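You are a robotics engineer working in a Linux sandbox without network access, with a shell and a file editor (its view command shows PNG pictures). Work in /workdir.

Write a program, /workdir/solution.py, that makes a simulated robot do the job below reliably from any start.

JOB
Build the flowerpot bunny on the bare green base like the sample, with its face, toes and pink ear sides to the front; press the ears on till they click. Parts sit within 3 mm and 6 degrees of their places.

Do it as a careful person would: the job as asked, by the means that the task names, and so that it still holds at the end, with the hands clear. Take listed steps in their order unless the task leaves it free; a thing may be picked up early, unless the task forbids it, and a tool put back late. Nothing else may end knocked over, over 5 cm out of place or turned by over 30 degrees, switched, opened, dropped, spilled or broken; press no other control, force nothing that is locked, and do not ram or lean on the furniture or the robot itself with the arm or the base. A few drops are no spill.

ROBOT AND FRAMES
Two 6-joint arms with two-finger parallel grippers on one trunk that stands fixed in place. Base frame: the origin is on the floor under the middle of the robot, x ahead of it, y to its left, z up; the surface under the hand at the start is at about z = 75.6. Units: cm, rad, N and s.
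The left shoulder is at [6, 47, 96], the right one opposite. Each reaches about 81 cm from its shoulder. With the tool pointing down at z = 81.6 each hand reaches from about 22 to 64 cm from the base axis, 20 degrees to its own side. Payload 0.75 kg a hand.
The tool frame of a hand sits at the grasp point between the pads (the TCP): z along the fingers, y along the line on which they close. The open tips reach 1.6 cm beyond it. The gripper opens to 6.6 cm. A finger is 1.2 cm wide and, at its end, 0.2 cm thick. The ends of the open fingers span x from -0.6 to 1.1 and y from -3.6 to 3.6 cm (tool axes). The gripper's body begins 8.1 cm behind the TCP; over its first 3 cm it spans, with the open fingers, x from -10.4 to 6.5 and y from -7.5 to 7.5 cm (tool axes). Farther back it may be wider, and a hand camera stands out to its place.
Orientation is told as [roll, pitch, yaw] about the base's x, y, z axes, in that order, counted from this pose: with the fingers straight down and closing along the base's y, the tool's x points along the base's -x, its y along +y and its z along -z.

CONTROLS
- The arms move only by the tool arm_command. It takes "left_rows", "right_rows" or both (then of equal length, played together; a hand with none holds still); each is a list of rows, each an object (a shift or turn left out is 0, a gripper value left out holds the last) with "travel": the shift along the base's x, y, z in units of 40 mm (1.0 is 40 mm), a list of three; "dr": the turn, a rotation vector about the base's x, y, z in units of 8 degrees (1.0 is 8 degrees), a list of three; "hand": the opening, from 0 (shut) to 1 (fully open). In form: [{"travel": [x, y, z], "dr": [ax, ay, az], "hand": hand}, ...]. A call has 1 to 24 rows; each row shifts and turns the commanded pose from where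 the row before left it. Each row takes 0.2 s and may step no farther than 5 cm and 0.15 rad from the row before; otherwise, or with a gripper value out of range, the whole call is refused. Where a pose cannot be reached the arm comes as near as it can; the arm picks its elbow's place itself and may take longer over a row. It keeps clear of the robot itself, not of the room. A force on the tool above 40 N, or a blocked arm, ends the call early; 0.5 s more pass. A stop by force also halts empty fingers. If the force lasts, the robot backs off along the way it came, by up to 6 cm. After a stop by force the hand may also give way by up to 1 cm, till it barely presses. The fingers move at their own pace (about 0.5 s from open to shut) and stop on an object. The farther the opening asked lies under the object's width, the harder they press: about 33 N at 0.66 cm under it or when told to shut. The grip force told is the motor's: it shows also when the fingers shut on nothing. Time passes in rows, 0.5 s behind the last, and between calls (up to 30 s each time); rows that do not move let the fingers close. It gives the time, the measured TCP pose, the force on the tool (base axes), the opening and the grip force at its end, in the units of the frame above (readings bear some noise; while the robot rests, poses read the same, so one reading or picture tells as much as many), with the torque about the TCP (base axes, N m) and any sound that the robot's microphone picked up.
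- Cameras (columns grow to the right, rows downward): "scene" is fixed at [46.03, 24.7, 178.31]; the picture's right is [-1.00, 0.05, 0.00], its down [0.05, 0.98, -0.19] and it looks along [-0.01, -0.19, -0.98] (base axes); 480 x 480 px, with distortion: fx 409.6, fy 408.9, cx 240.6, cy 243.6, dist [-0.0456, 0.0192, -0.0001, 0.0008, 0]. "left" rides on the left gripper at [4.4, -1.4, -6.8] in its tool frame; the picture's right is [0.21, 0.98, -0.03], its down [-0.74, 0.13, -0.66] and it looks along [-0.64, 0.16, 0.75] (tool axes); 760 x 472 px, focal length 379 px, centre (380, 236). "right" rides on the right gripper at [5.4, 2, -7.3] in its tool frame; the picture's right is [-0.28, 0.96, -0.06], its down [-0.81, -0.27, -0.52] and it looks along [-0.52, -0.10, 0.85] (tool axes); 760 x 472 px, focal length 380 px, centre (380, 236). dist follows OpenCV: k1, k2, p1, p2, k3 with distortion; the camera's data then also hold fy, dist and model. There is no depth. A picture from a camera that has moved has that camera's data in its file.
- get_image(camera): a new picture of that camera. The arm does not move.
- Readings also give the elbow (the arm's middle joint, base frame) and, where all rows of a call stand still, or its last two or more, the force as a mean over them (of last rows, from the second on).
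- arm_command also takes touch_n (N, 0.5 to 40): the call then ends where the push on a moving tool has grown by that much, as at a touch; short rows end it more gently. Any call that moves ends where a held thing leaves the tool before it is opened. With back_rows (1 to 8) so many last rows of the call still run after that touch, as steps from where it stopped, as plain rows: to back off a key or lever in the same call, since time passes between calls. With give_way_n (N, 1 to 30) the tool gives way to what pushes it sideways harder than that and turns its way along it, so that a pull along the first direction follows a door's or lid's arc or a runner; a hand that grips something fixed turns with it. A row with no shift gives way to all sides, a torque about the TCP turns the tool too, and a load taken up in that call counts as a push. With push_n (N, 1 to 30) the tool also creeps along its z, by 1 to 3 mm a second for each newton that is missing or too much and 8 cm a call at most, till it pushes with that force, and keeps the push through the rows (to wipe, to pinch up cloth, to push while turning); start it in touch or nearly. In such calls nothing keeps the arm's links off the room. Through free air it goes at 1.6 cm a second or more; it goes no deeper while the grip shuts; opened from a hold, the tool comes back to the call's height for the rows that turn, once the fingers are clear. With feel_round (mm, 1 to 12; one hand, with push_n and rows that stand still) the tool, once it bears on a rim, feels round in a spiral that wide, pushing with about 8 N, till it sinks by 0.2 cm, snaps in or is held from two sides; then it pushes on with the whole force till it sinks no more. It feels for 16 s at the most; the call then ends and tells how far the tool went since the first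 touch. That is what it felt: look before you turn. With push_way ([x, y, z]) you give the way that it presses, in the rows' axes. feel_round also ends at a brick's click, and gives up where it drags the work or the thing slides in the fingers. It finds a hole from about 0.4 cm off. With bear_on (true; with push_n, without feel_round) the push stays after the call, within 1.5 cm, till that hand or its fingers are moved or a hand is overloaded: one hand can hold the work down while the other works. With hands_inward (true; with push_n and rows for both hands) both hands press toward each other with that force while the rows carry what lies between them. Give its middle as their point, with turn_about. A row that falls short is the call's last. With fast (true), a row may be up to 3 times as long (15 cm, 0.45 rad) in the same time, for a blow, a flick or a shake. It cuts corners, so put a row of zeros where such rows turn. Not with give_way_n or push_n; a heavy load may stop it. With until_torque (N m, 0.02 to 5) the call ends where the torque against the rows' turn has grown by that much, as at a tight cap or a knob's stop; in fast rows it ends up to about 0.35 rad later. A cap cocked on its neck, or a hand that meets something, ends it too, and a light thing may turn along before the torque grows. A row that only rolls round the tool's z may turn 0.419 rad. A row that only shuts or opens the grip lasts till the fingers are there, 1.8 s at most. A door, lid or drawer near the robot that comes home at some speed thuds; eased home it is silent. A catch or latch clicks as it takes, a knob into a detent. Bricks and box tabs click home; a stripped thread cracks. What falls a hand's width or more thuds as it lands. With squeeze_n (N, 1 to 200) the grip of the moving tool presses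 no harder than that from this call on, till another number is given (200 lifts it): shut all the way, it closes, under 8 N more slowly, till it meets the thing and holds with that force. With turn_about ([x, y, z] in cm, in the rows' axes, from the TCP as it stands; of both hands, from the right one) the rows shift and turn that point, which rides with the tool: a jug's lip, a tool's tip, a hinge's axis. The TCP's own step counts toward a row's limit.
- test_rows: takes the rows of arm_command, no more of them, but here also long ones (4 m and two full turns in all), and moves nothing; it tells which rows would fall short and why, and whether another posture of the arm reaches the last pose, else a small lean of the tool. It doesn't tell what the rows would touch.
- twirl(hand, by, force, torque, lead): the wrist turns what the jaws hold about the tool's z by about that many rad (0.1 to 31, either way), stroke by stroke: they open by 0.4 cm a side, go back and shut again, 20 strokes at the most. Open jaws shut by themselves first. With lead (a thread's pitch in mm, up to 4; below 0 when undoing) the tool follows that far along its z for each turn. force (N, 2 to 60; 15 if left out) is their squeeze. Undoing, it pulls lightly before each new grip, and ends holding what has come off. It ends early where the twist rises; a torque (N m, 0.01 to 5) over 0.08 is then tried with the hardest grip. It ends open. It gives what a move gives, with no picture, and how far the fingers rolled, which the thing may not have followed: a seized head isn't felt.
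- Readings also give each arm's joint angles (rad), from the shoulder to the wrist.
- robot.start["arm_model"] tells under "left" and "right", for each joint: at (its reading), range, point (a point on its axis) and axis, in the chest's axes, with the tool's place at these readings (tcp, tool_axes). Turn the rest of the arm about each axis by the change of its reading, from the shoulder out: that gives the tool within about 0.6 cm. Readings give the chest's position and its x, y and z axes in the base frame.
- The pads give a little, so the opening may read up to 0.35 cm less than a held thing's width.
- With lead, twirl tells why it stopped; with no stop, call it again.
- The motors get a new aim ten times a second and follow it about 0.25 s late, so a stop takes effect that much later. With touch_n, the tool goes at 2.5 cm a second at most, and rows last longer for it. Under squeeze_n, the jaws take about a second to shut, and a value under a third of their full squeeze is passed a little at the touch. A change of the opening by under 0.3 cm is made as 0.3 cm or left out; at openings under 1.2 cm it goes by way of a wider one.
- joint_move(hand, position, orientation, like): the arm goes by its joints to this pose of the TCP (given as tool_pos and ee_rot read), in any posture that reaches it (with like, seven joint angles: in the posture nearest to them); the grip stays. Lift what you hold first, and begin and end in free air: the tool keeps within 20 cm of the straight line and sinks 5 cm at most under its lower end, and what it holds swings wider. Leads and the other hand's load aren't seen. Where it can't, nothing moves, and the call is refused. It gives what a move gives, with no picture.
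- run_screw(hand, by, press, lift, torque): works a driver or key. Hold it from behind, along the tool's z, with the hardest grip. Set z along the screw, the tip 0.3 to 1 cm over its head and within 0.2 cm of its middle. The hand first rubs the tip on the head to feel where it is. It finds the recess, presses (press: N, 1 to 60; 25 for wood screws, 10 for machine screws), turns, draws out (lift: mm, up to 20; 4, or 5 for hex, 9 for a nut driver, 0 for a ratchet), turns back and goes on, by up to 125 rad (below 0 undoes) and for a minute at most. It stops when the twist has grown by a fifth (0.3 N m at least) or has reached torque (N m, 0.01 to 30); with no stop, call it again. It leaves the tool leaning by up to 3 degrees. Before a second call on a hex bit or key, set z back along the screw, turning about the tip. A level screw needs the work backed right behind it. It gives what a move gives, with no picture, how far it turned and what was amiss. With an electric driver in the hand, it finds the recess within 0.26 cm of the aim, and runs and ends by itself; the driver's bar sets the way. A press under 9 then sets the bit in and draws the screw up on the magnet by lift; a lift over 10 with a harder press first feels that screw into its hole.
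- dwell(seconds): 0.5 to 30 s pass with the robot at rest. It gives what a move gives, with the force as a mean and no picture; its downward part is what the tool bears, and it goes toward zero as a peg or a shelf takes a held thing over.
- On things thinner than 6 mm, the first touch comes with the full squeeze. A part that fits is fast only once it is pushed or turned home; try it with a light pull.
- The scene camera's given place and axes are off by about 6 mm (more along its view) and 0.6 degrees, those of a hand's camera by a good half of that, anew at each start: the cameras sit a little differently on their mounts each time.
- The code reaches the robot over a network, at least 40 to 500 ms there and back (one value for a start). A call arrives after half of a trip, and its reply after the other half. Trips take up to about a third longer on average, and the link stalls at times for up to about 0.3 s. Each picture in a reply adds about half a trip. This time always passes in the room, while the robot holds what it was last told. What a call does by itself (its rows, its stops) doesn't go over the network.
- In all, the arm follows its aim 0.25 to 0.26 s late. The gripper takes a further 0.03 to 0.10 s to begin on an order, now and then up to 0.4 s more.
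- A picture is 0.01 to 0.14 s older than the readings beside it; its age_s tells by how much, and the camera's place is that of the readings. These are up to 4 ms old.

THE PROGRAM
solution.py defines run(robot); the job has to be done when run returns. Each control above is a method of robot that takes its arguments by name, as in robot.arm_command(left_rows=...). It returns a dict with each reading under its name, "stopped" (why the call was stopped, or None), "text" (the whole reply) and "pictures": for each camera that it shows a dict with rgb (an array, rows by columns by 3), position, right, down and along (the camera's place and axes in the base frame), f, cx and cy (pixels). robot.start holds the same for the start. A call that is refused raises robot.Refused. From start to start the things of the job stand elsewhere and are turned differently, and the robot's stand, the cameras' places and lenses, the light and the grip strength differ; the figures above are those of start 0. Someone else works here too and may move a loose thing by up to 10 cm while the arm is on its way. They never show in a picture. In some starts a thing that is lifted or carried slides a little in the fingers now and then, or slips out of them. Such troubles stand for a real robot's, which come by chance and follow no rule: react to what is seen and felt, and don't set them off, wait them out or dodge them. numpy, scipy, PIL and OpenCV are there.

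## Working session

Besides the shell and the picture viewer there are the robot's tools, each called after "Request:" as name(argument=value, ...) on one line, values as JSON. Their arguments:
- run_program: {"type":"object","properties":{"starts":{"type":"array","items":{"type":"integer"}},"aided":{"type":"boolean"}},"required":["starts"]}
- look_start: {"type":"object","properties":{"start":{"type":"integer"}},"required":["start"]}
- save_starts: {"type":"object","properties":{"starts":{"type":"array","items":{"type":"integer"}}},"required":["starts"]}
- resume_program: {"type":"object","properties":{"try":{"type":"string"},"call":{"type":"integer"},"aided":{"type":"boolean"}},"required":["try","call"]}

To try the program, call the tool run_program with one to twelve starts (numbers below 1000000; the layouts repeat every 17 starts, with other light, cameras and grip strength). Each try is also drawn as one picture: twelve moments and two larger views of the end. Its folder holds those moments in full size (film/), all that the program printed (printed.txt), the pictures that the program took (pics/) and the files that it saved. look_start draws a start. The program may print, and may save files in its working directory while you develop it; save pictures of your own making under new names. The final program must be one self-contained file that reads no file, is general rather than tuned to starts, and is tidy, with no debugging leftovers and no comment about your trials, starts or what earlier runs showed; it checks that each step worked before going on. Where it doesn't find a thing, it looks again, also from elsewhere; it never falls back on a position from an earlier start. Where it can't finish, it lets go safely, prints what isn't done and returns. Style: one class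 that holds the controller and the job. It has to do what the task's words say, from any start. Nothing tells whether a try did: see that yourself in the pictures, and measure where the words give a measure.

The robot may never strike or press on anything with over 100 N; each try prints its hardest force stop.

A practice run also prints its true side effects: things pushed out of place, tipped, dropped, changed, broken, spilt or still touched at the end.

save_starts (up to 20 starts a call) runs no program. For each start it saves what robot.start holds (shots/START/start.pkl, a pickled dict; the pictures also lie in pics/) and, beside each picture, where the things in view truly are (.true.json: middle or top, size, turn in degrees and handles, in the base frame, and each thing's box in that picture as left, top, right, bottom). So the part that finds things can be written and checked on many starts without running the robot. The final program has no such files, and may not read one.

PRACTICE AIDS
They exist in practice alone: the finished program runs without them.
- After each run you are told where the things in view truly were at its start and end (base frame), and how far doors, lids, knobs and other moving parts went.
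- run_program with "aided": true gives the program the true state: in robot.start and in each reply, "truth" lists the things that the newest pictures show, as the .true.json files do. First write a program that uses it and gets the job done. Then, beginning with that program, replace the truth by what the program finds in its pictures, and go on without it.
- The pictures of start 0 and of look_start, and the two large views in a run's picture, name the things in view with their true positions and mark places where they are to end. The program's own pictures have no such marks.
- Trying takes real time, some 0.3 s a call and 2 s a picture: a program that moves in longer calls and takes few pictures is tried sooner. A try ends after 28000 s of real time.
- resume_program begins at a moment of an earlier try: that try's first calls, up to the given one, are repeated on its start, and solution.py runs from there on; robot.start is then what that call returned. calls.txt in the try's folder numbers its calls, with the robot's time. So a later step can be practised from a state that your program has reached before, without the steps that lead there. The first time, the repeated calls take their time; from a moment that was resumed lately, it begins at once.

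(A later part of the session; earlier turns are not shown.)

Request:
run_program(starts=[128,129,130,131,132,133,134,135,136,143], aided=true)

```text
start 128: the program ran to its end; ended at 763 s after 452 calls; force stops 0; side effects: none; picture: runs/025_start128/film.png
truly, at the start (base frame, cm): green plaster base middle [48.0, -4.0, 80.6], turned -89.0 degrees; wooden bunny paw middle [42.1, 21.5, 76.8], turned 105.0 degrees; wooden bunny paw middle [35.6, 14.0, 76.8], turned 114.0 degrees; flowered clay pot middle [55.9, 13.6, 78.5], turned 95.0 degrees; blue pleated ruff middle [48.8, 6.0, 76.5], turned 179.0 degrees; wooden bunny head middle [36.2, 5.1, 78.3], turned 71.0 degrees; wooden carrot ornament middle [36.4, -12.7, 76.7], turned 122.0 degrees; wooden bunny ear middle [47.2, -15.5, 80.3], turned -71.0 degrees; wooden bunny ear middle [46.4, -19.8, 80.3], turned -36.0 degrees; drying peg holder middle [45.7, -20.1, 77.2], turned -95.0 degrees; sample flowerpot bunny middle [53.7, -36.0, 85.3], turned -90.0 degrees; wooden gift tag middle [62.9, -8.9, 76.2], turned 10.0 degrees; ink pad middle [64.9, -17.8, 76.9], turned -82.0 degrees
truly, at the end (base frame, cm): green plaster base middle [48.4, -4.1, 80.6], turned -90.0 degrees; wooden bunny paw middle [45.1, -2.6, 78.3], turned -91.0 degrees; wooden bunny paw middle [45.1, -5.5, 78.3], turned -89.0 degrees; flowered clay pot middle [49.5, -4.1, 80.0], turned 159.0 degrees; blue pleated ruff middle [49.5, -4.1, 82.8], turned -165.0 degrees; wooden bunny head middle [49.5, -4.1, 85.4], turned -89.0 degrees; wooden carrot ornament middle [47.7, -8.1, 79.5], turned 61.0 degrees; wooden bunny ear middle [49.5, -3.1, 89.7], turned -90.0 degrees; wooden bunny ear middle [49.5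, -5.0, 89.7], turned -90.0 degrees; sample flowerpot bunny middle [53.7, -36.0, 85.3], turned -90.0 degrees; drying peg holder middle [45.5, -20.5, 77.2], turned -95.0 degrees; rubber stamp middle [63.1, -31.3, 77.3], turned -89.0 degrees; wooden plaque middle [72.7, -35.7, 76.5], turned -82.0 degrees; ink pad middle [64.9, -17.8, 76.9], turned -82.0 degrees
truly, parts that move: soap pump plunger slides from 0 (shut) to 12 (open) mm: -0 at the start, -0 to -0 on the way, -0 at the end; ink pad lid turns from 0 (shut) to 180 (open) degrees: 180 at the start, 180 to 180 on the way, 180 at the end
The bunny is built.
wall 1089 cpu 127

start 129: the program ran to its end; ended at 966 s after 609 calls; force stops 0; side effects: none; picture: runs/025_start129/film.png
truly, at the start (base frame, cm): green plaster base middle [44.1, -14.0, 81.0], turned -174.0 degrees; wooden bunny paw middle [28.8, 9.5, 76.9], turned -143.0 degrees; wooden bunny paw middle [42.2, 22.5, 76.9], turned 39.0 degrees; flowered clay pot middle [43.9, 13.2, 78.8], turned 16.0 degrees; blue pleated ruff middle [33.9, 11.9, 76.7], turned 27.0 degrees; wooden bunny head middle [40.0, 0.1, 78.6], turned -129.0 degrees; wooden carrot ornament middle [33.4, -0.5, 76.9], turned -29.0 degrees; wooden bunny ear middle [33.1, -9.7, 80.7], turned -175.0 degrees; wooden bunny ear middle [35.2, -16.1, 80.7], turned -114.0 degrees; drying peg holder middle [34.2, -15.3, 77.3], turned -86.0 degrees; soap pump middle [60.5, 0.8, 77.7], turned 89.0 degrees; sample flowerpot bunny middle [43.4, -38.3, 86.0], turned -91.0 degrees; wooden gift tag middle [55.4, -13.3, 76.4], turned 2.0 degrees; ink pad middle [54.8, -23.8, 77.0], turned -93.0 degrees
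truly, at the end (base frame, cm): green plaster base middle [44.2, -14.0, 81.0], turned -174.0 degrees; wooden bunny paw middle [42.2, -10.6, 78.5], turned -174.0 degrees; wooden bunny paw middle [45.3, -10.2, 78.5], turned -174.0 degrees; flowered clay pot middle [44.3, -15.1, 80.4], turned 115.0 degrees; blue pleated ruff middle [44.3, -15.1, 83.4], turned -73.0 degrees; wooden bunny head middle [44.3, -15.2, 86.2], turned -172.0 degrees; wooden carrot ornament middle [39.8, -13.6, 79.9], turned -159.0 degrees; wooden bunny ear middle [43.3, -15.3, 90.7], turned -174.0 degrees; wooden bunny ear middle [45.3, -15.0, 90.7], turned -171.0 degrees; sample flowerpot bunny middle [43.4, -38.3, 86.0], turned -91.0 degrees; rubber stamp middle [53.3, -34.2, 77.6], turned -89.0 degrees; soap pump plunger middle [75.3, -37.2, 94.3], slid to -0.0 (shut 0.0, open 1.2); wooden plaque middle [61.4, -41.2, 76.6], turned -90.0 degrees; soap pump middle [76.1, -37.4, 85.1], turned -108.0 degrees; ink pad middle [54.8, -23.8, 77.0], turned -93.0 degrees; measuring cup middle [69.3, -35.2, 78.4], turned -93.0 degrees
truly, parts that move: soap pump plunger slides from 0 (shut) to 12 (open) mm: -0 at the start, -0 to -0 on the way, -0 at the end; ink pad lid turns from 0 (shut) to 180 (open) degrees: 180 at the start, 180 to 180 on the way, 180 at the end
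Setback: the paw is not where it was
FOUND paw 0.67 [40.2  5.4 76.8] [ 0. -0.  1.]
The bunny is built.
wall 1304 cpu 153

start 130: the program ran to its end; ended at 138 s after 70 calls; force stops 0; side effects: none; picture: runs/025_start130/film.png
truly, at the start (base frame, cm): green plaster base middle [50.4, 2.0, 79.9], turned -87.0 degrees; wooden bunny paw middle [38.3, 3.4, 75.8], turned -25.0 degrees; wooden bunny paw middle [55.8, 19.7, 75.8], turned -173.0 degrees; flowered clay pot middle [56.3, 13.3, 77.6], turned -63.0 degrees; blue pleated ruff middle [45.8, 36.5, 75.5], turned 178.0 degrees; wooden bunny head middle [41.9, 20.5, 77.4], turned 87.0 degrees; wooden carrot ornament middle [57.3, -16.7, 75.8], turned -13.0 degrees; wooden bunny ear middle [46.2, -11.5, 79.6], turned -64.0 degrees; wooden bunny ear middle [45.3, -14.6, 79.6], turned -157.0 degrees; drying peg holder middle [44.5, -15.8, 76.2], turned -96.0 degrees; sample flowerpot bunny middle [53.8, -29.4, 84.9], turned -82.0 degrees; wooden gift tag middle [66.0, -2.6, 75.2], turned 9.0 degrees; rubber stamp middle [63.7, -24.2, 76.4], turned -67.0 degrees; ink pad middle [70.1, -11.9, 75.9], turned -129.0 degrees
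truly, at the end (base frame, cm): green plaster base middle [50.4, 2.0, 79.9], turned -87.0 degrees; wooden bunny paw middle [38.3, 3.4, 75.8], turned -25.0 degrees; wooden bunny paw middle [55.8, 19.7, 75.8], turned -173.0 degrees; flowered clay pot middle [56.3, 13.3, 77.6], turned -63.0 degrees; blue pleated ruff middle [45.8, 36.5, 75.5], turned 178.0 degrees; wooden bunny head middle [41.9, 20.5, 77.4], turned 87.0 degrees; wooden carrot ornament middle [57.3, -16.7, 75.8], turned -13.0 degrees; wooden bunny ear middle [46.2, -11.5, 79.6], turned -64.0 degrees; wooden bunny ear middle [45.3, -14.6, 79.6], turned -157.0 degrees; drying peg holder middle [44.5, -15.8, 76.2], turned -96.0 degrees; sample flowerpot bunny middle [53.8, -29.4, 84.9], turned -82.0 degrees; wooden gift tag middle [66.0, -2.6, 75.2], turned 9.0 degrees; ink pad middle [70.1, -11.9, 75.9], turned -129.0 degrees; rubber stamp middle [63.7, -24.2, 76.4], turned -67.0 degrees; soap pump middle [69.4, 12.0, 76.6], turned 96.0 degrees; small paintbrush middle [75.8, 2.7, 75.4], turned 13.0 degrees
truly, parts that move: soap pump plunger slides from 0 (shut) to 12 (open) mm: -0 at the start, -0 to -0 on the way, -0 at the end; ink pad lid turns from 0 (shut) to 180 (open) degrees: 180 at the start, 180 to 180 on the way, 180 at the end; top drawer unit drawer slides from 0 (shut) to 455 (open) mm: 0 at the start, 0 to 0 on the way, 0 at the end
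Setback: the left arm has no free way
Setback: the left arm has no free way
Setback: the left arm has no free way
Setback: the left arm has no free way
Setback: the left arm has no free way
Setback: the left arm has no free way
Setback: the left arm has no free way
Setback: the left arm has no free way
Setback: the left arm has no free way
Setback: the left arm has no free way
Not done: the paw is not in its seat; the paw is not in its seat; the carrot is not in its seat; the pot is not in its seat; the ruff is not in its seat; the head is not in its seat; the ear is not in its seat; the ear is not in its seat
wall 356 cpu 60

start 131: the program ran to its end; ended at 993 s after 546 calls; force stops 0; side effects: none; picture: runs/025_start131/film.png
truly, at the start (base frame, cm): green plaster base middle [51.0, 12.2, 81.2], turned 89.0 degrees; wooden bunny paw middle [49.9, 31.8, 77.3], turned -90.0 degrees; wooden bunny paw middle [57.0, -5.2, 77.3], turned -3.0 degrees; flowered clay pot middle [38.2, 38.7, 79.1], turned 26.0 degrees; blue pleated ruff middle [43.4, 20.2, 77.0], turned -138.0 degrees; wooden bunny head middle [53.0, 23.7, 78.9], turned 24.0 degrees; wooden carrot ornament middle [45.1, -20.5, 77.2], turned 15.0 degrees; wooden bunny ear middle [42.5, -6.1, 80.9], turned -96.0 degrees; wooden bunny ear middle [45.8, -8.0, 80.9], turned 122.0 degrees; drying peg holder middle [45.5, -9.5, 77.7], turned -48.0 degrees; sample flowerpot bunny middle [56.0, -21.9, 86.1], turned -81.0 degrees; wooden gift tag middle [65.6, 5.3, 76.7], turned -173.0 degrees; rubber stamp middle [67.6, -15.7, 77.9], turned -79.0 degrees; soap pump middle [68.8, 20.1, 78.1], turned 99.0 degrees; ink pad middle [70.4, -4.2, 77.4], turned -112.0 degrees;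 small paintbrush middle [72.3, 10.8, 76.9], turned -9.0 degrees
truly, at the end (base frame, cm): green plaster base middle [51.0, 12.0, 81.2], turned 88.0 degrees; wooden bunny paw middle [54.5, 13.4, 78.8], turned 88.0 degrees; wooden bunny paw middle [54.4, 10.3, 78.8], turned 88.0 degrees; flowered clay pot middle [49.9, 12.0, 80.6], turned -49.0 degrees; blue pleated ruff middle [49.9, 12.0, 83.5], turned -25.0 degrees; wooden bunny head middle [49.9, 12.0, 86.2], turned 88.0 degrees; wooden carrot ornament middle [52.0, 16.1, 80.1], turned -1.0 degrees; wooden bunny ear middle [49.9, 11.0, 90.6], turned 83.0 degrees; wooden bunny ear middle [49.9, 13.0, 90.6], turned 90.0 degrees; sample flowerpot bunny middle [56.0, -21.9, 86.1], turned -81.0 degrees; drying peg holder middle [45.5, -9.6, 77.7], turned -48.0 degrees
truly, parts that move: soap pump plunger slides from 0 (shut) to 12 (open) mm: -0 at the start, -0 to -0 on the way, -0 at the end; ink pad lid turns from 0 (shut) to 180 (open) degrees: 180 at the start, 180 to 180 on the way, 180 at the end
Setback: the paw is not where it was
Setback: the right arm has no free way
FOUND paw 0.62 [ 61.9 -11.4  77.3] [ 0. -0.  1.]
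The bunny is built.
wall 1277 cpu 128

start 132: the program ran to its end; ended at 168 s after 81 calls; force stops 0; side effects: none; picture: runs/025_start132/film.png
truly, at the start (base frame, cm): green plaster base middle [54.8, 4.8, 81.7], turned -62.0 degrees; wooden bunny paw middle [44.3, 9.6, 77.5], turned 38.0 degrees; wooden bunny paw middle [48.4, 32.3, 77.5], turned -126.0 degrees; flowered clay pot middle [51.5, 24.4, 79.4], turned -104.0 degrees; blue pleated ruff middle [48.1, -22.3, 77.2], turned -47.0 degrees; wooden bunny head middle [44.8, 20.9, 79.2], turned -10.0 degrees; wooden carrot ornament middle [57.3, -10.2, 77.5], turned -163.0 degrees; wooden bunny ear middle [47.4, -4.6, 81.4], turned 93.0 degrees; wooden bunny ear middle [48.7, -10.3, 81.4], turned 6.0 degrees; drying peg holder middle [49.5, -8.2, 77.9], turned -74.0 degrees; sample flowerpot bunny middle [62.8, -23.2, 86.8], turned -85.0 degrees
truly, at the end (base frame, cm): green plaster base middle [54.8, 4.8, 81.7], turned -62.0 degrees; wooden bunny paw middle [44.3, 9.6, 77.5], turned 38.0 degrees; wooden bunny paw middle [48.4, 32.3, 77.5], turned -126.0 degrees; flowered clay pot middle [51.5, 24.4, 79.4], turned -104.0 degrees; blue pleated ruff middle [48.1, -22.3, 77.2], turned -47.0 degrees; wooden bunny head middle [44.8, 20.9, 79.2], turned -10.0 degrees; wooden carrot ornament middle [57.3, -10.2, 77.5], turned -163.0 degrees; wooden bunny ear middle [47.4, -4.6, 81.4], turned 93.0 degrees; wooden bunny ear middle [48.7, -10.3, 81.4], turned 6.0 degrees; drying peg holder middle [49.5, -8.2, 77.9], turned -74.0 degrees; sample flowerpot bunny middle [62.8, -23.2, 86.8], turned -85.0 degrees; rubber stamp middle [73.0, -17.8, 78.0], turned -83.0 degrees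; ink pad middle [75.4, -5.9, 77.5], turned -91.0 degrees; wooden gift tag middle [72.8, 3.2, 76.9], turned 8.0 degrees; ink pad lid middle [82.4, -6.0, 77.1], turned to 180.0 degrees (shut 0.0, open 180.0); wooden plaque middle [81.9, -23.8, 77.1], turned 96.0 degrees
truly, parts that move: soap pump plunger slides from 0 (shut) to 12 (open) mm: -0 at the start, -0 to -0 on the way, -0 at the end; ink pad lid turns from 0 (shut) to 180 (open) degrees: 180 at the start, 180 to 180 on the way, 180 at the end
Setback: the right arm has no free way
Setback: the right arm has no free way
Setback: the right arm has no free way
Setback: the right arm has no free way
Setback: the right arm has no free way
Setback: the right arm has no free way
Setback: the right arm has no free way
Setback: the right arm has no free way
Setback: the right arm has no free way
Setback: the right arm has no free way
Not done: the paw is not in its seat; the paw is not in its seat; the carrot is not in its seat; the pot is not in its seat; the ruff is not in its seat; the head is not in its seat; the ear is not in its seat; the ear is not in its seat
wall 332 cpu 59

start 133: the program ran to its end; ended at 1227 s after 912 calls; force stops 0; side effects: none; picture: runs/025_start133/film.png
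truly, at the start (base frame, cm): green plaster base middle [46.6, -1.6, 79.8], turned -90.0 degrees; wooden bunny paw middle [35.0, -3.4, 75.8], turned -23.0 degrees; wooden bunny paw middle [48.7, 11.2, 75.8], turned -106.0 degrees; flowered clay pot middle [58.1, 11.1, 77.6], turned 179.0 degrees; blue pleated ruff middle [55.9, 24.4, 75.5], turned -106.0 degrees; wooden bunny head middle [39.8, 14.6, 77.4], turned -16.0 degrees; wooden carrot ornament middle [33.9, -21.8, 75.7], turned -168.0 degrees; wooden bunny ear middle [46.3, -16.9, 79.4], turned 122.0 degrees; wooden bunny ear middle [43.6, -22.1, 79.4], turned 26.0 degrees; drying peg holder middle [44.1, -20.5, 76.2], turned -131.0 degrees; sample flowerpot bunny middle [43.1, -34.2, 84.6], turned -96.0 degrees; wooden gift tag middle [58.1, -9.7, 75.2], turned 152.0 degrees; ink pad middle [58.2, -24.1, 75.8], turned -75.0 degrees; rubber stamp middle [53.5, -35.0, 76.4], turned -86.0 degrees; ink pad lid middle [64.9, -22.3, 75.3], turned to 180.0 degrees (shut 0.0, open 180.0)
truly, at the end (base frame, cm): 
truly, parts that move: ink pad lid turns from 0 (shut) to 180 (open) degrees: 180 at the start, 180 to 180 on the way, 180 at the end; soap pump plunger slides from 0 (shut) to 12 (open) mm: -0 at the start, -0 to -0 on the way, -0 at the end
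Setback: the carrot does not sit in its place
Setback: the left arm has no free way
Setback: the ear does not click
Setback: the ear does not click
Setback: the ear does not click
Setback: the ear does not click
Not done: an ear has not clicked; the head is askew
wall 1685 cpu 170

start 134: the program ran to its end; ended at 1054 s after 645 calls; force stops 1, the hardest at 40 N; side effects: none; picture: runs/025_start134/film.png
truly, at the start (base frame, cm): green plaster base middle [46.4, 3.4, 81.6], turned -72.0 degrees; wooden bunny paw middle [40.4, 37.7, 77.6], turned 29.0 degrees; wooden bunny paw middle [56.1, -1.5, 77.6], turned 156.0 degrees; flowered clay pot middle [53.3, 23.7, 79.4], turned 58.0 degrees; blue pleated ruff middle [47.6, 16.4, 77.3], turned 36.0 degrees; wooden bunny head middle [39.7, 24.5, 79.2], turned -164.0 degrees; wooden carrot ornament middle [56.5, -13.6, 77.5], turned 61.0 degrees; wooden bunny ear middle [43.2, -9.9, 81.3], turned 22.0 degrees; wooden bunny ear middle [42.4, -12.5, 81.3], turned -175.0 degrees; drying peg holder middle [42.4, -12.5, 78.0], turned -110.0 degrees; sample flowerpot bunny middle [55.1, -24.5, 86.6], turned -82.0 degrees; rubber stamp middle [64.9, -17.9, 78.2], turned -79.0 degrees; wooden gift tag middle [63.3, 3.0, 77.0], turned 12.0 degrees; ink pad middle [67.6, -7.2, 77.6], turned -109.0 degrees; soap pump middle [65.8, 17.9, 78.3], turned 99.0 degrees
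truly, at the end (base frame, cm): green plaster base middle [46.5, 3.4, 81.6], turned -70.0 degrees; wooden bunny paw middle [43.8, 0.7, 79.1], turned -70.0 degrees; wooden bunny paw middle [42.7, 3.7, 79.1], turned -70.0 degrees; flowered clay pot middle [47.6, 3.8, 81.0], turned 64.0 degrees; blue pleated ruff middle [47.6, 3.8, 84.0], turned 124.0 degrees; wooden bunny head middle [47.6, 3.8, 86.8], turned -69.0 degrees; wooden carrot ornament middle [47.2, -0.9, 80.5], turned -178.0 degrees; wooden bunny ear middle [47.2, 4.8, 91.2], turned -70.0 degrees; wooden bunny ear middle [48.0, 2.8, 91.2], turned -68.0 degrees; sample flowerpot bunny middle [55.1, -24.5, 86.6], turned -82.0 degrees; drying peg holder middle [42.3, -12.7, 78.0], turned -110.0 degrees; rubber stamp middle [64.9, -17.9, 78.2], turned -79.0 degrees
truly, parts that move: soap pump plunger slides from 0 (shut) to 12 (open) mm: -0 at the start, -0 to -0 on the way, -0 at the end; ink pad lid turns from 0 (shut) to 180 (open) degrees: 180 at the start, 180 to 180 on the way, 180 at the end
Setback: the right arm has no free way
Setback: the carrot does not sit in its place
Setback: the right arm has no free way
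Setback: the right arm has no free way
The bunny is built.
wall 1308 cpu 129

start 135: the program ran to its end; ended at 1095 s after 537 calls; force stops 0; side effects: none; picture: runs/025_start135/film.png
truly, at the start (base frame, cm): green plaster base middle [46.2, 12.0, 81.3], turned -86.0 degrees; wooden bunny paw middle [32.2, 8.9, 77.4], turned -126.0 degrees; wooden bunny paw middle [32.1, 4.2, 77.4], turned -118.0 degrees; flowered clay pot middle [36.9, 37.3, 79.2], turned -13.0 degrees; blue pleated ruff middle [44.0, -8.7, 77.1], turned 85.0 degrees; wooden bunny head middle [46.0, 24.3, 79.0], turned 180.0 degrees; wooden carrot ornament middle [46.2, 1.0, 77.4], turned 49.0 degrees; wooden bunny ear middle [35.9, -0.5, 81.0], turned -88.0 degrees; wooden bunny ear middle [35.8, -4.3, 81.0], turned 54.0 degrees; sample flowerpot bunny middle [39.7, -21.1, 86.1], turned -96.0 degrees; drying peg holder middle [34.5, -4.0, 77.8], turned -109.0 degrees; rubber stamp middle [52.0, -14.1, 79.1], turned -61.0 degrees; wooden gift tag middle [55.9, 4.2, 76.9], turned -15.0 degrees; ink pad middle [60.8, -6.7, 77.6], turned -132.0 degrees; wooden plaque middle [62.2, -23.8, 77.1], turned -112.0 degrees; ink pad lid middle [66.5, -11.9, 77.0], turned to 180.0 degrees (shut 0.0, open 180.0)
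truly, at the end (base frame, cm): green plaster base middle [46.9, 12.2, 81.3], turned -92.0 degrees; wooden bunny paw middle [43.5, 10.8, 78.9], turned -92.0 degrees; wooden bunny paw middle [43.6, 13.8, 78.9], turned -92.0 degrees; flowered clay pot middle [48.1, 12.1, 80.7], turned 105.0 degrees; blue pleated ruff middle [48.1, 12.1, 83.6], turned -114.0 degrees; wooden bunny head middle [48.0, 12.2, 86.3], turned -93.0 degrees; wooden carrot ornament middle [46.2, 7.9, 80.2], turned 59.0 degrees; wooden bunny ear middle [48.0, 11.2, 90.6], turned -89.0 degrees; wooden bunny ear middle [48.1, 13.2, 90.6], turned -90.0 degrees; sample flowerpot bunny middle [39.7, -21.1, 86.1], turned -96.0 degrees; soap pump plunger middle [77.7, -21.9, 94.8], slid to -0.0 (shut 0.0, open 1.2); wooden plaque middle [62.2, -23.8, 77.1], turned -112.0 degrees; rubber stamp middle [52.0, -14.1, 79.1], turned -61.0 degrees; soap pump middle [78.5, -22.2, 85.6], turned -111.0 degrees
truly, parts that move: ink pad lid turns from 0 (shut) to 180 (open) degrees: 180 at the start, 180 to 180 on the way, 180 at the end; soap pump plunger slides from 0 (shut) to 12 (open) mm: -0 at the start, -0 to -0 on the way, -0 at the end; top drawer unit drawer slides from 0 (shut) to 455 (open) mm: 0 at the start, 0 to 0 on the way, 0 at the end
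Setback: the right arm has no free way
The bunny is built.
wall 1519 cpu 148

start 136: the program ran to its end; ended at 1077 s after 561 calls; force stops 0; side effects: none; picture: runs/025_start136/film.png
truly, at the start (base frame, cm): green plaster base middle [48.6, 1.1, 80.1], turned -101.0 degrees; wooden bunny paw middle [42.0, 29.0, 76.3], turned 95.0 degrees; wooden bunny paw middle [31.8, -24.7, 76.3], turned -180.0 degrees; flowered clay pot middle [36.8, -0.1, 78.0], turned -89.0 degrees; blue pleated ruff middle [54.7, 17.4, 76.0], turned 77.0 degrees; wooden bunny head middle [43.1, 19.7, 77.8], turned -172.0 degrees; wooden carrot ornament middle [47.2, -11.0, 76.2], turned 110.0 degrees; wooden bunny ear middle [39.2, -6.8, 79.8], turned -100.0 degrees; wooden bunny ear middle [37.0, -10.1, 79.8], turned 121.0 degrees; sample flowerpot bunny middle [44.6, -31.5, 84.9], turned -89.0 degrees; drying peg holder middle [38.1, -10.7, 76.6], turned -92.0 degrees; rubber stamp middle [54.5, -27.9, 76.9], turned -90.0 degrees
truly, at the end (base frame, cm): green plaster base middle [49.3, 1.0, 80.1], turned -100.0 degrees; wooden bunny paw middle [45.7, 0.1, 77.8], turned -100.0 degrees; wooden bunny paw middle [46.2, 3.0, 77.8], turned -100.0 degrees; flowered clay pot middle [50.3, 0.7, 79.5], turned -52.0 degrees; blue pleated ruff middle [50.3, 0.8, 82.4], turned 8.0 degrees; wooden bunny head middle [50.3, 0.8, 85.1], turned -100.0 degrees; wooden carrot ornament middle [47.8, -3.0, 79.1], turned -159.0 degrees; wooden bunny ear middle [50.5, 1.8, 89.4], turned -101.0 degrees; wooden bunny ear middle [50.2, -0.2, 89.4], turned -100.0 degrees; sample flowerpot bunny middle [44.6, -31.5, 84.9], turned -89.0 degrees; rubber stamp middle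 [54.5, -27.9, 76.9], turned -90.0 degrees; soap pump plunger middle [78.7, -32.5, 93.6], slid to -0.0 (shut 0.0, open 1.2); wooden plaque middle [65.8, -34.6, 75.9], turned -79.0 degrees; soap pump middle [79.6, -32.8, 84.5], turned -112.0 degrees; ink pad middle [61.9, -17.4, 76.4], turned -120.0 degrees; measuring cup middle [73.0, -30.1, 77.8], turned -97.0 degrees
truly, parts that move: soap pump plunger slides from 0 (shut) to 12 (open) mm: -0 at the start, -0 to -0 on the way, -0 at the end; ink pad lid turns from 0 (shut) to 180 (open) degrees: 180 at the start, 180 to 180 on the way, 180 at the end
Setback: the paw is not where it was
FOUND paw 0.55 [ 34.2 -30.4  76.3] [ 0. -0.  1.]
The bunny is built.
wall 1305 cpu 132

start 143: the program ran to its end; ended at 808 s after 483 calls; force stops 0; side effects: none; picture: runs/025_start143/film.png
truly, at the start (base frame, cm): green plaster base middle [53.9, -12.9, 79.9], turned -103.0 degrees; wooden bunny paw middle [40.4, -25.0, 75.9], turned -171.0 degrees; wooden bunny paw middle [43.3, 8.9, 75.9], turned 149.0 degrees; flowered clay pot middle [44.6, -0.1, 77.7], turned -125.0 degrees; blue pleated ruff middle [49.6, 11.3, 75.6], turned 96.0 degrees; wooden bunny head middle [60.7, -4.9, 77.6], turned -70.0 degrees; wooden carrot ornament middle [43.4, -17.9, 75.9], turned 166.0 degrees; wooden bunny ear middle [45.8, -27.7, 79.6], turned -177.0 degrees; wooden bunny ear middle [47.1, -31.0, 79.6], turned -45.0 degrees; drying peg holder middle [45.9, -30.5, 76.3], turned -92.0 degrees; sample flowerpot bunny middle [48.3, -47.6, 84.9], turned -99.0 degrees; ink pad middle [60.2, -32.9, 76.1], turned -120.0 degrees
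truly, at the end (base frame, cm): green plaster base middle [54.3, -13.0, 79.9], turned -99.0 degrees; wooden bunny paw middle [50.6, -13.9, 77.5], turned -100.0 degrees; wooden bunny paw middle [51.1, -10.9, 77.5], turned -99.0 degrees; flowered clay pot middle [55.4, -13.2, 79.3], turned -146.0 degrees; blue pleated ruff middle [55.5, -13.2, 82.3], turned 46.0 degrees; wooden bunny head middle [55.4, -13.2, 85.1], turned -101.0 degrees; wooden carrot ornament middle [52.8, -17.1, 78.8], turned -174.0 degrees; wooden bunny ear middle [55.6, -12.2, 89.5], turned -98.0 degrees; wooden bunny ear middle [55.2, -14.2, 89.5], turned -101.0 degrees; sample flowerpot bunny middle [48.3, -47.6, 84.9], turned -99.0 degrees; drying peg holder middle [45.9, -30.5, 76.3], turned -92.0 degrees; rubber stamp middle [59.5, -47.2, 76.6], turned -63.0 degrees; ink pad middle [60.2, -32.9, 76.1], turned -120.0 degrees; ink pad lid middle [66.9, -36.8, 75.5], turned to 180.0 degrees (shut 0.0, open 180.0); wooden plaque middle [69.3, -51.1, 75.6], turned -97.0 degrees; wooden gift tag middle [67.1, -23.9, 75.4], turned -2.0 degrees
truly, parts that move: ink pad lid turns from 0 (shut) to 180 (open) degrees: 180 at the start, 180 to 180 on the way, 180 at the end; soap pump plunger slides from 0 (shut) to 12 (open) mm: -0 at the start, -0 to -0 on the way, -0 at the end; top drawer unit drawer slides from 0 (shut) to 455 (open) mm: 0 at the start, 0 to 0 on the way, 0 at the end
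The bunny is built.
wall 1175 cpu 120
```

```bash
cd /workdir; ls src dev; wc -l src/*.py; ls runs | tail -15; cat src/p_planning.py
```

```text
dev:
all_find.sh
anchored.pkl
cal_102.pkl
cal_103.pkl
cal_104.pkl
cal_105.pkl
cal_107.pkl
cal_108.pkl
cal_109.pkl
cal_110.pkl
cal_111.pkl
cal_112.pkl
cal_113.pkl
cal_114.pkl
cal_13.pkl
cal_4.pkl
e1.py
e2.py
env.py
flex.py
heldtruth.py
kba.py
kba6.pkl
kfit.py
lib0.py
lib1.py
meas.py
mk.py
old16.py
optsurvey.py
replay.py
scales.pkl
score.py
see.py
sf1.py
sf2.py
sf_finger.py
sfm.py
sfm4.pkl
sfm6.pkl
shapefit.py
src_016
src_020
src_022
sub.py
supports.py
sysid.py
t1.py
t2.py
t3.py
t4.py
t5.py
t_cal.py
t_find.py
t_plan.py
tail.py
u.py
wrap.py
x1.py
x2.py
yaws.py

src:
a_geometry.py
c_calibration.py
d_models.py
e_vision.py
f_grips.py
m_motion.py
n_seeing.py
o_survey.py
p_planning.py
r_job.py
  143 src/a_geometry.py
  133 src/c_calibration.py
  101 src/d_models.py
  227 src/e_vision.py
   69 src/f_grips.py
  130 src/m_motion.py
  105 src/n_seeing.py
  281 src/o_survey.py
  156 src/p_planning.py
  421 src/r_job.py
 1766 total
022_start126
022_start127
022_start129
023_start119
024_start119
025_start128
025_start129
025_start130
025_start131
025_start132
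025_start133
025_start134
025_start135
025_start136
025_start143

    # ------------------------------------------------------------ planning

    def other(self, arm):
        return self.arms[arm is self.arms[0]]

    def cramp(self, poses, balls, ignored):
        """The cost of balls that ride on each of some poses coming close to the table or to the things on it."""
        centres = carry(poses, balls[:, :3])
        gaps = np.minimum(centres[..., 2] - self.table, centres[..., 0] - TRUNK_FRONT)
        wary = self.missing("ear") and not (ignored and ignored.kind == "ear")
        for thing in self.things:
            if thing.hand is None and thing is not ignored:
                shape = SHAPES["room for ears" if thing.kind == "holder" and wary else thing.kind]
                local = carry(inverse(thing.pose), centres) / self.scale
                near = (np.maximum(shape.points.min(0) - local, local - shape.points.max(0)).max(-1)
                        < balls[:, 3] + balls[:, 4])
                gaps[near] = np.minimum(gaps[near], self.scale * depth_outside(shape, local[near]))
        risky = np.maximum(self.table + CLUTTER - centres[..., 2], centres[..., 0] - AREA[1][0]) + balls[:, 3]
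        return crowding(gaps - balls[:, 3], balls[:, 4]) + 0.15 * (risky * (balls[:, 4] >= 1.5)).max(-1, initial=0)

    def clash(self, arm, q, other_q):
        """The cost of an arm's postures coming close to the other arm, or its forearm to the things."""
        def spine(owner, angles):
            elbow, tool = links(owner, angles)
            return np.concatenate([carry(tool, HAND_SPINE), carry(elbow, np.outer([8, 16, 24], Z))], -2)
        gaps = norm(spine(arm, q)[..., None, :] - spine(self.other(arm), other_q)).min(-1)
        return crowding(gaps - 9, 4.0) + self.cramp(links(arm, q)[0], FOREARM_BALLS, None)

    def grip_cost(self, arm, tools, widths, thing, play=1.0):
        """The cost of holding a thing at each of some tool poses, across some widths, and of opening by some play."""
        upright, level = -tools[..., 2, 2], abs(tools[..., 2, 1])
        cost = np.where((upright > 0.1) & (level < 0.2), 0.6 * (1 - upright) + 3 * level, np.inf)
        able = np.isfinite(cost)
        cost[able] += strain(joints_for(arm, tools[able]))
        for width, extra in grid(np.unique(widths), np.unique(play)):
            able = np.isfinite(cost) & (widths == width) & (play == extra)
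            cost[able] += self.cramp(tools[able], hand_balls(arm, width + extra, *[width] * int(width < 1.2)), thing)
            cost[able] += self.cramp(links(arm, joints_for(arm, tools[able]))[0], FOREARM_BALLS, thing)
            cost[able] += 0.3 * strain(joints_for(arm, shift(5 * Z) @ tools[able]))
        return cost

    def seat_poses(self, seat):
        """The poses that a thing may have in its seat."""
        kind = SEATS[seat][0]
        return self.seat_pose(seat) @ about(Z, np.radians(range(0, 360, 15 if kind in ROUND_KINDS else 360)))

    def stopovers(self, thing, rests):
        """Poses on bare spots of the table where a thing can be put down for a new grip."""
        room = self.room_at(np.c_[self.bare[:, :2], np.full(len(self.bare), self.table + 0.7)], thing)
        spots = []
        for index in np.argsort(-np.minimum(room, 7) - 0.1 * self.bare[:, 2]):
            if room[index] > 4 and all(norm(self.bare[index, :2] - spot) > 7 for spot in spots):
                spots.append(self.bare[index, :2])
        rests = [resting(thing.kind, rest, self.scale) for rest in rests]
        places = shift(np.c_[np.reshape(spots[:12], (-1, 2)), np.full(len(spots[:12]), self.table)])
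        return (places[:, None, None] @ about(Z, np.radians(range(0, 360, 15)))[:, None] @ rests).reshape(-1, 4, 4)

    def plan(self, thing, seat):
        """The cheapest first grip on a thing's way to its seat, and what remains to pay from each later pose."""
        grips, widths, drawbacks = grips_for(thing.kind, self.scale)
        drawbacks = drawbacks + self.random.uniform(0, 0.3 * thing.failures, len(grips))
        goals = self.seat_poses(seat)
        toppled = self.place_of(thing)[2, :3] @ turn(RESTS[thing.kind][0])[2, :3] < 0.9
        poses = np.vstack([goals, self.stopovers(thing, RESTS[thing.kind][:3 if toppled or thing.hand else 1])])
        final = (np.arange(len(poses)) < len(goals))[:, None]
        costs = np.hstack([[self.grip_cost(arm, poses[some, None] @ grips, widths, thing, np.where(final[some], 0.5, 1.0))
                            for arm in self.arms] for some in np.array_split(range(len(poses)), 1 + len(poses) // 50)])
        costs = (costs + drawbacks) * np.where(final, 2, 1)
        left = np.where(final[:, 0], 0, np.inf)
        for _ in range(4):
            onward = (costs + left[:, None]).min(1, keepdims=True)
            left = np.minimum(left, (costs + onward).min((0, 2)) + REGRIP)
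        tools, detours = approaches(thing.kind, self.place_of(thing), grips)
        total = [self.grip_cost(arm, tools, widths, thing) for arm in self.arms] + onward + drawbacks + detours
        side, tweak, grip = np.unravel_index(total.argmin(), total.shape)
        return Record(thing=thing, arm=self.arms[side], tool=tools[tweak, grip], grip=grips[grip], width=widths[grip],
                      cost=total.min(), poses=poses, left=left)

    def viewpoint(self, arm, marks, other_q, front, gap=2.5):
        """Joint angles from which a camera sees some marks (point, thing) well, and from another side than its mate.

        The other arm will take the postures other_q. The longer the vector front, the more a look along it is liked.
        """
        count, target = 3000, np.mean([point for point, _ in marks], 0)
        swing, dip, roll, distance, right, down = self.random.uniform(
            [-np.pi, 0.3, -np.pi, 14, -0.45, -0.3], [np.pi, 1.12, np.pi, 34, 0.45, 0.15], (count, 6)).T
        cameras = (shift(target) @ about(Z, swing) @ about(Y, np.pi - dip) @ shift(-np.outer(distance, Z))
                   @ about(Z, roll) @ turn(np.c_[down, -right, 0 * down]))
        tools = cameras @ inverse(nudge(arm.bracket, arm.error[6:12]))
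        q = joints_for(arm, tools)
        mate = self.other(arm)
        sights = np.broadcast_arrays(cameras[:, :3, 3] - target, (tool_at(mate, other_q[0]) @ mate.bracket)[:3, 3] - target)
        known = sum((np.eye(3) - unit(s)[:, None] * unit(s)[..., None]) / np.maximum(norm(s), 15)[:, None, None] ** 2
                    for s in sights) + np.diag([1e-5, 1e-5, 1.5e-3])
        cost = np.sqrt(np.linalg.inv(known).trace(axis1=1, axis2=2)) / 15 + 0.2 * strain(q) + 0.05 * norm(q - arm.q)
        cost -= np.maximum(unit(sights[0]) @ front, -0.7 * unit(sights[0]) @ front)
        best = np.argsort(cost)[:250]
        cost = cost[best] + self.cramp(tools[best], self.travel_balls(arm, gap), None)
        cost += np.max([self.clash(arm, q[best], angles) for angles in other_q], 0)
        rival, stage = arm_blockers(mate, other_q[0], mate.width), Record(tools={mate.name: tool_at(mate, other_q[0])})
        least, choice = 50, None
        for price, index in sorted(zip(cost, best)):
            if price < least:
                for point, owner in marks:
                    blockers = [(*self.solid(t, stage), 0.1) for t in self.things if t is not owner]
                    blockers += rival + arm_blockers(arm, q[index], arm.width)[:2]
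                    price += 3 * hidden(cameras[index, :3, 3], point + CLOUD, blockers).mean() / len(marks)
                least, choice = min((least, choice), (price, index), key=lambda pair: pair[0])
        if choice is None:
            return None
        print('  viewpoint %.2f dist %.0f dip %.0f front %.2f' % (least, distance[choice], np.degrees(dip[choice]), unit(sights[0][choice]) @ unit(front)))  # DEV
        return q[choice]

    def travel_balls(self, arm, gap, width=None):
        """The balls of a hand and of what it holds, each wishing for a wide gap."""
        balls = hand_balls(arm, width or arm.width)
        if arm.load:
            points = np.vstack([hull.points[::1 + len(hull.points) // 30] for hull in SHAPES[arm.load.kind].hulls])
            balls = np.vstack([balls, np.c_[carry(arm.load.pose, points * self.scale), np.zeros((len(points), 2))]])
        return np.c_[balls[:, :4], np.full(len(balls), gap)]

    def above(self, arm, tool, least, width=None):
        """A tool pose raised, by some least height, till the hand and its load are in the open."""
        heights = least + np.arange(0, 10, 0.5)
        tools = shift(np.outer(heights, Z)) @ tool
        cost = self.cramp(tools, self.travel_balls(arm, 1.6, width), None) + 0.05 * heights
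        return tools[np.argmin(cost + np.minimum(0.1 * strain(joints_for(arm, tools)), 1e3))]

    def route(self, arm, goal):
        """The cheapest of some ways through joint space, as its cost and its corners."""
        lift, balls = np.array([0, -1, 0.3, 0, 0.3, 0]), self.travel_balls(arm, 2.5)
        ways = [[]] + [[arm.q + h * lift, goal + h * lift] for h in (0.08, 0.16, 0.26, 0.38, 0.5)]
        ways += [[arm.q + h * lift, (arm.q + goal + REST) / 3 + 0.3 * lift + self.random.normal(0, 0.2, 6), goal + h * lift]
                 for h in np.linspace(0, 0.4, 12)]
        priced = []
        for way in ways:
            corners = np.array([arm.q, *way, goal])
            q = np.vstack([joint_steps(arm, a, b, 1.5) for a, b in zip(corners, corners[1:])])
            tight = self.cramp(tool_at(arm, q), balls, None) + self.clash(arm, q, self.other(arm).q)
            priced.append((0.04 * len(q) + tight.sum() + 100 * np.isinf(strain(corners[2:-2])).sum(), corners))
            if tight.sum() < 0.2:
                break
        return min(priced, key=lambda pair: pair[0])

    def travel(self, arm, goal):
        """Takes an arm to some joint angles, clear of all that is known; the other arm makes way if it must."""
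        cost, corners = self.route(arm, goal)
        if cost > 30 and norm(self.other(arm).q - REST) > 0.2 and goal is not REST:
            self.travel(self.other(arm), REST)
            cost, corners = self.route(arm, goal)
        print('  travel', arm.name, 'cost %.1f' % cost, len(corners), goal.round(2))  # DEV
        if cost > 100:
            raise Setback(f"the {arm.name} arm has no free way")
        self.follow(arm, [*np.vstack([joint_steps(arm, a, b, 2.5) for a, b in zip(corners, corners[1:])]), goal])
        self.land(arm)
```

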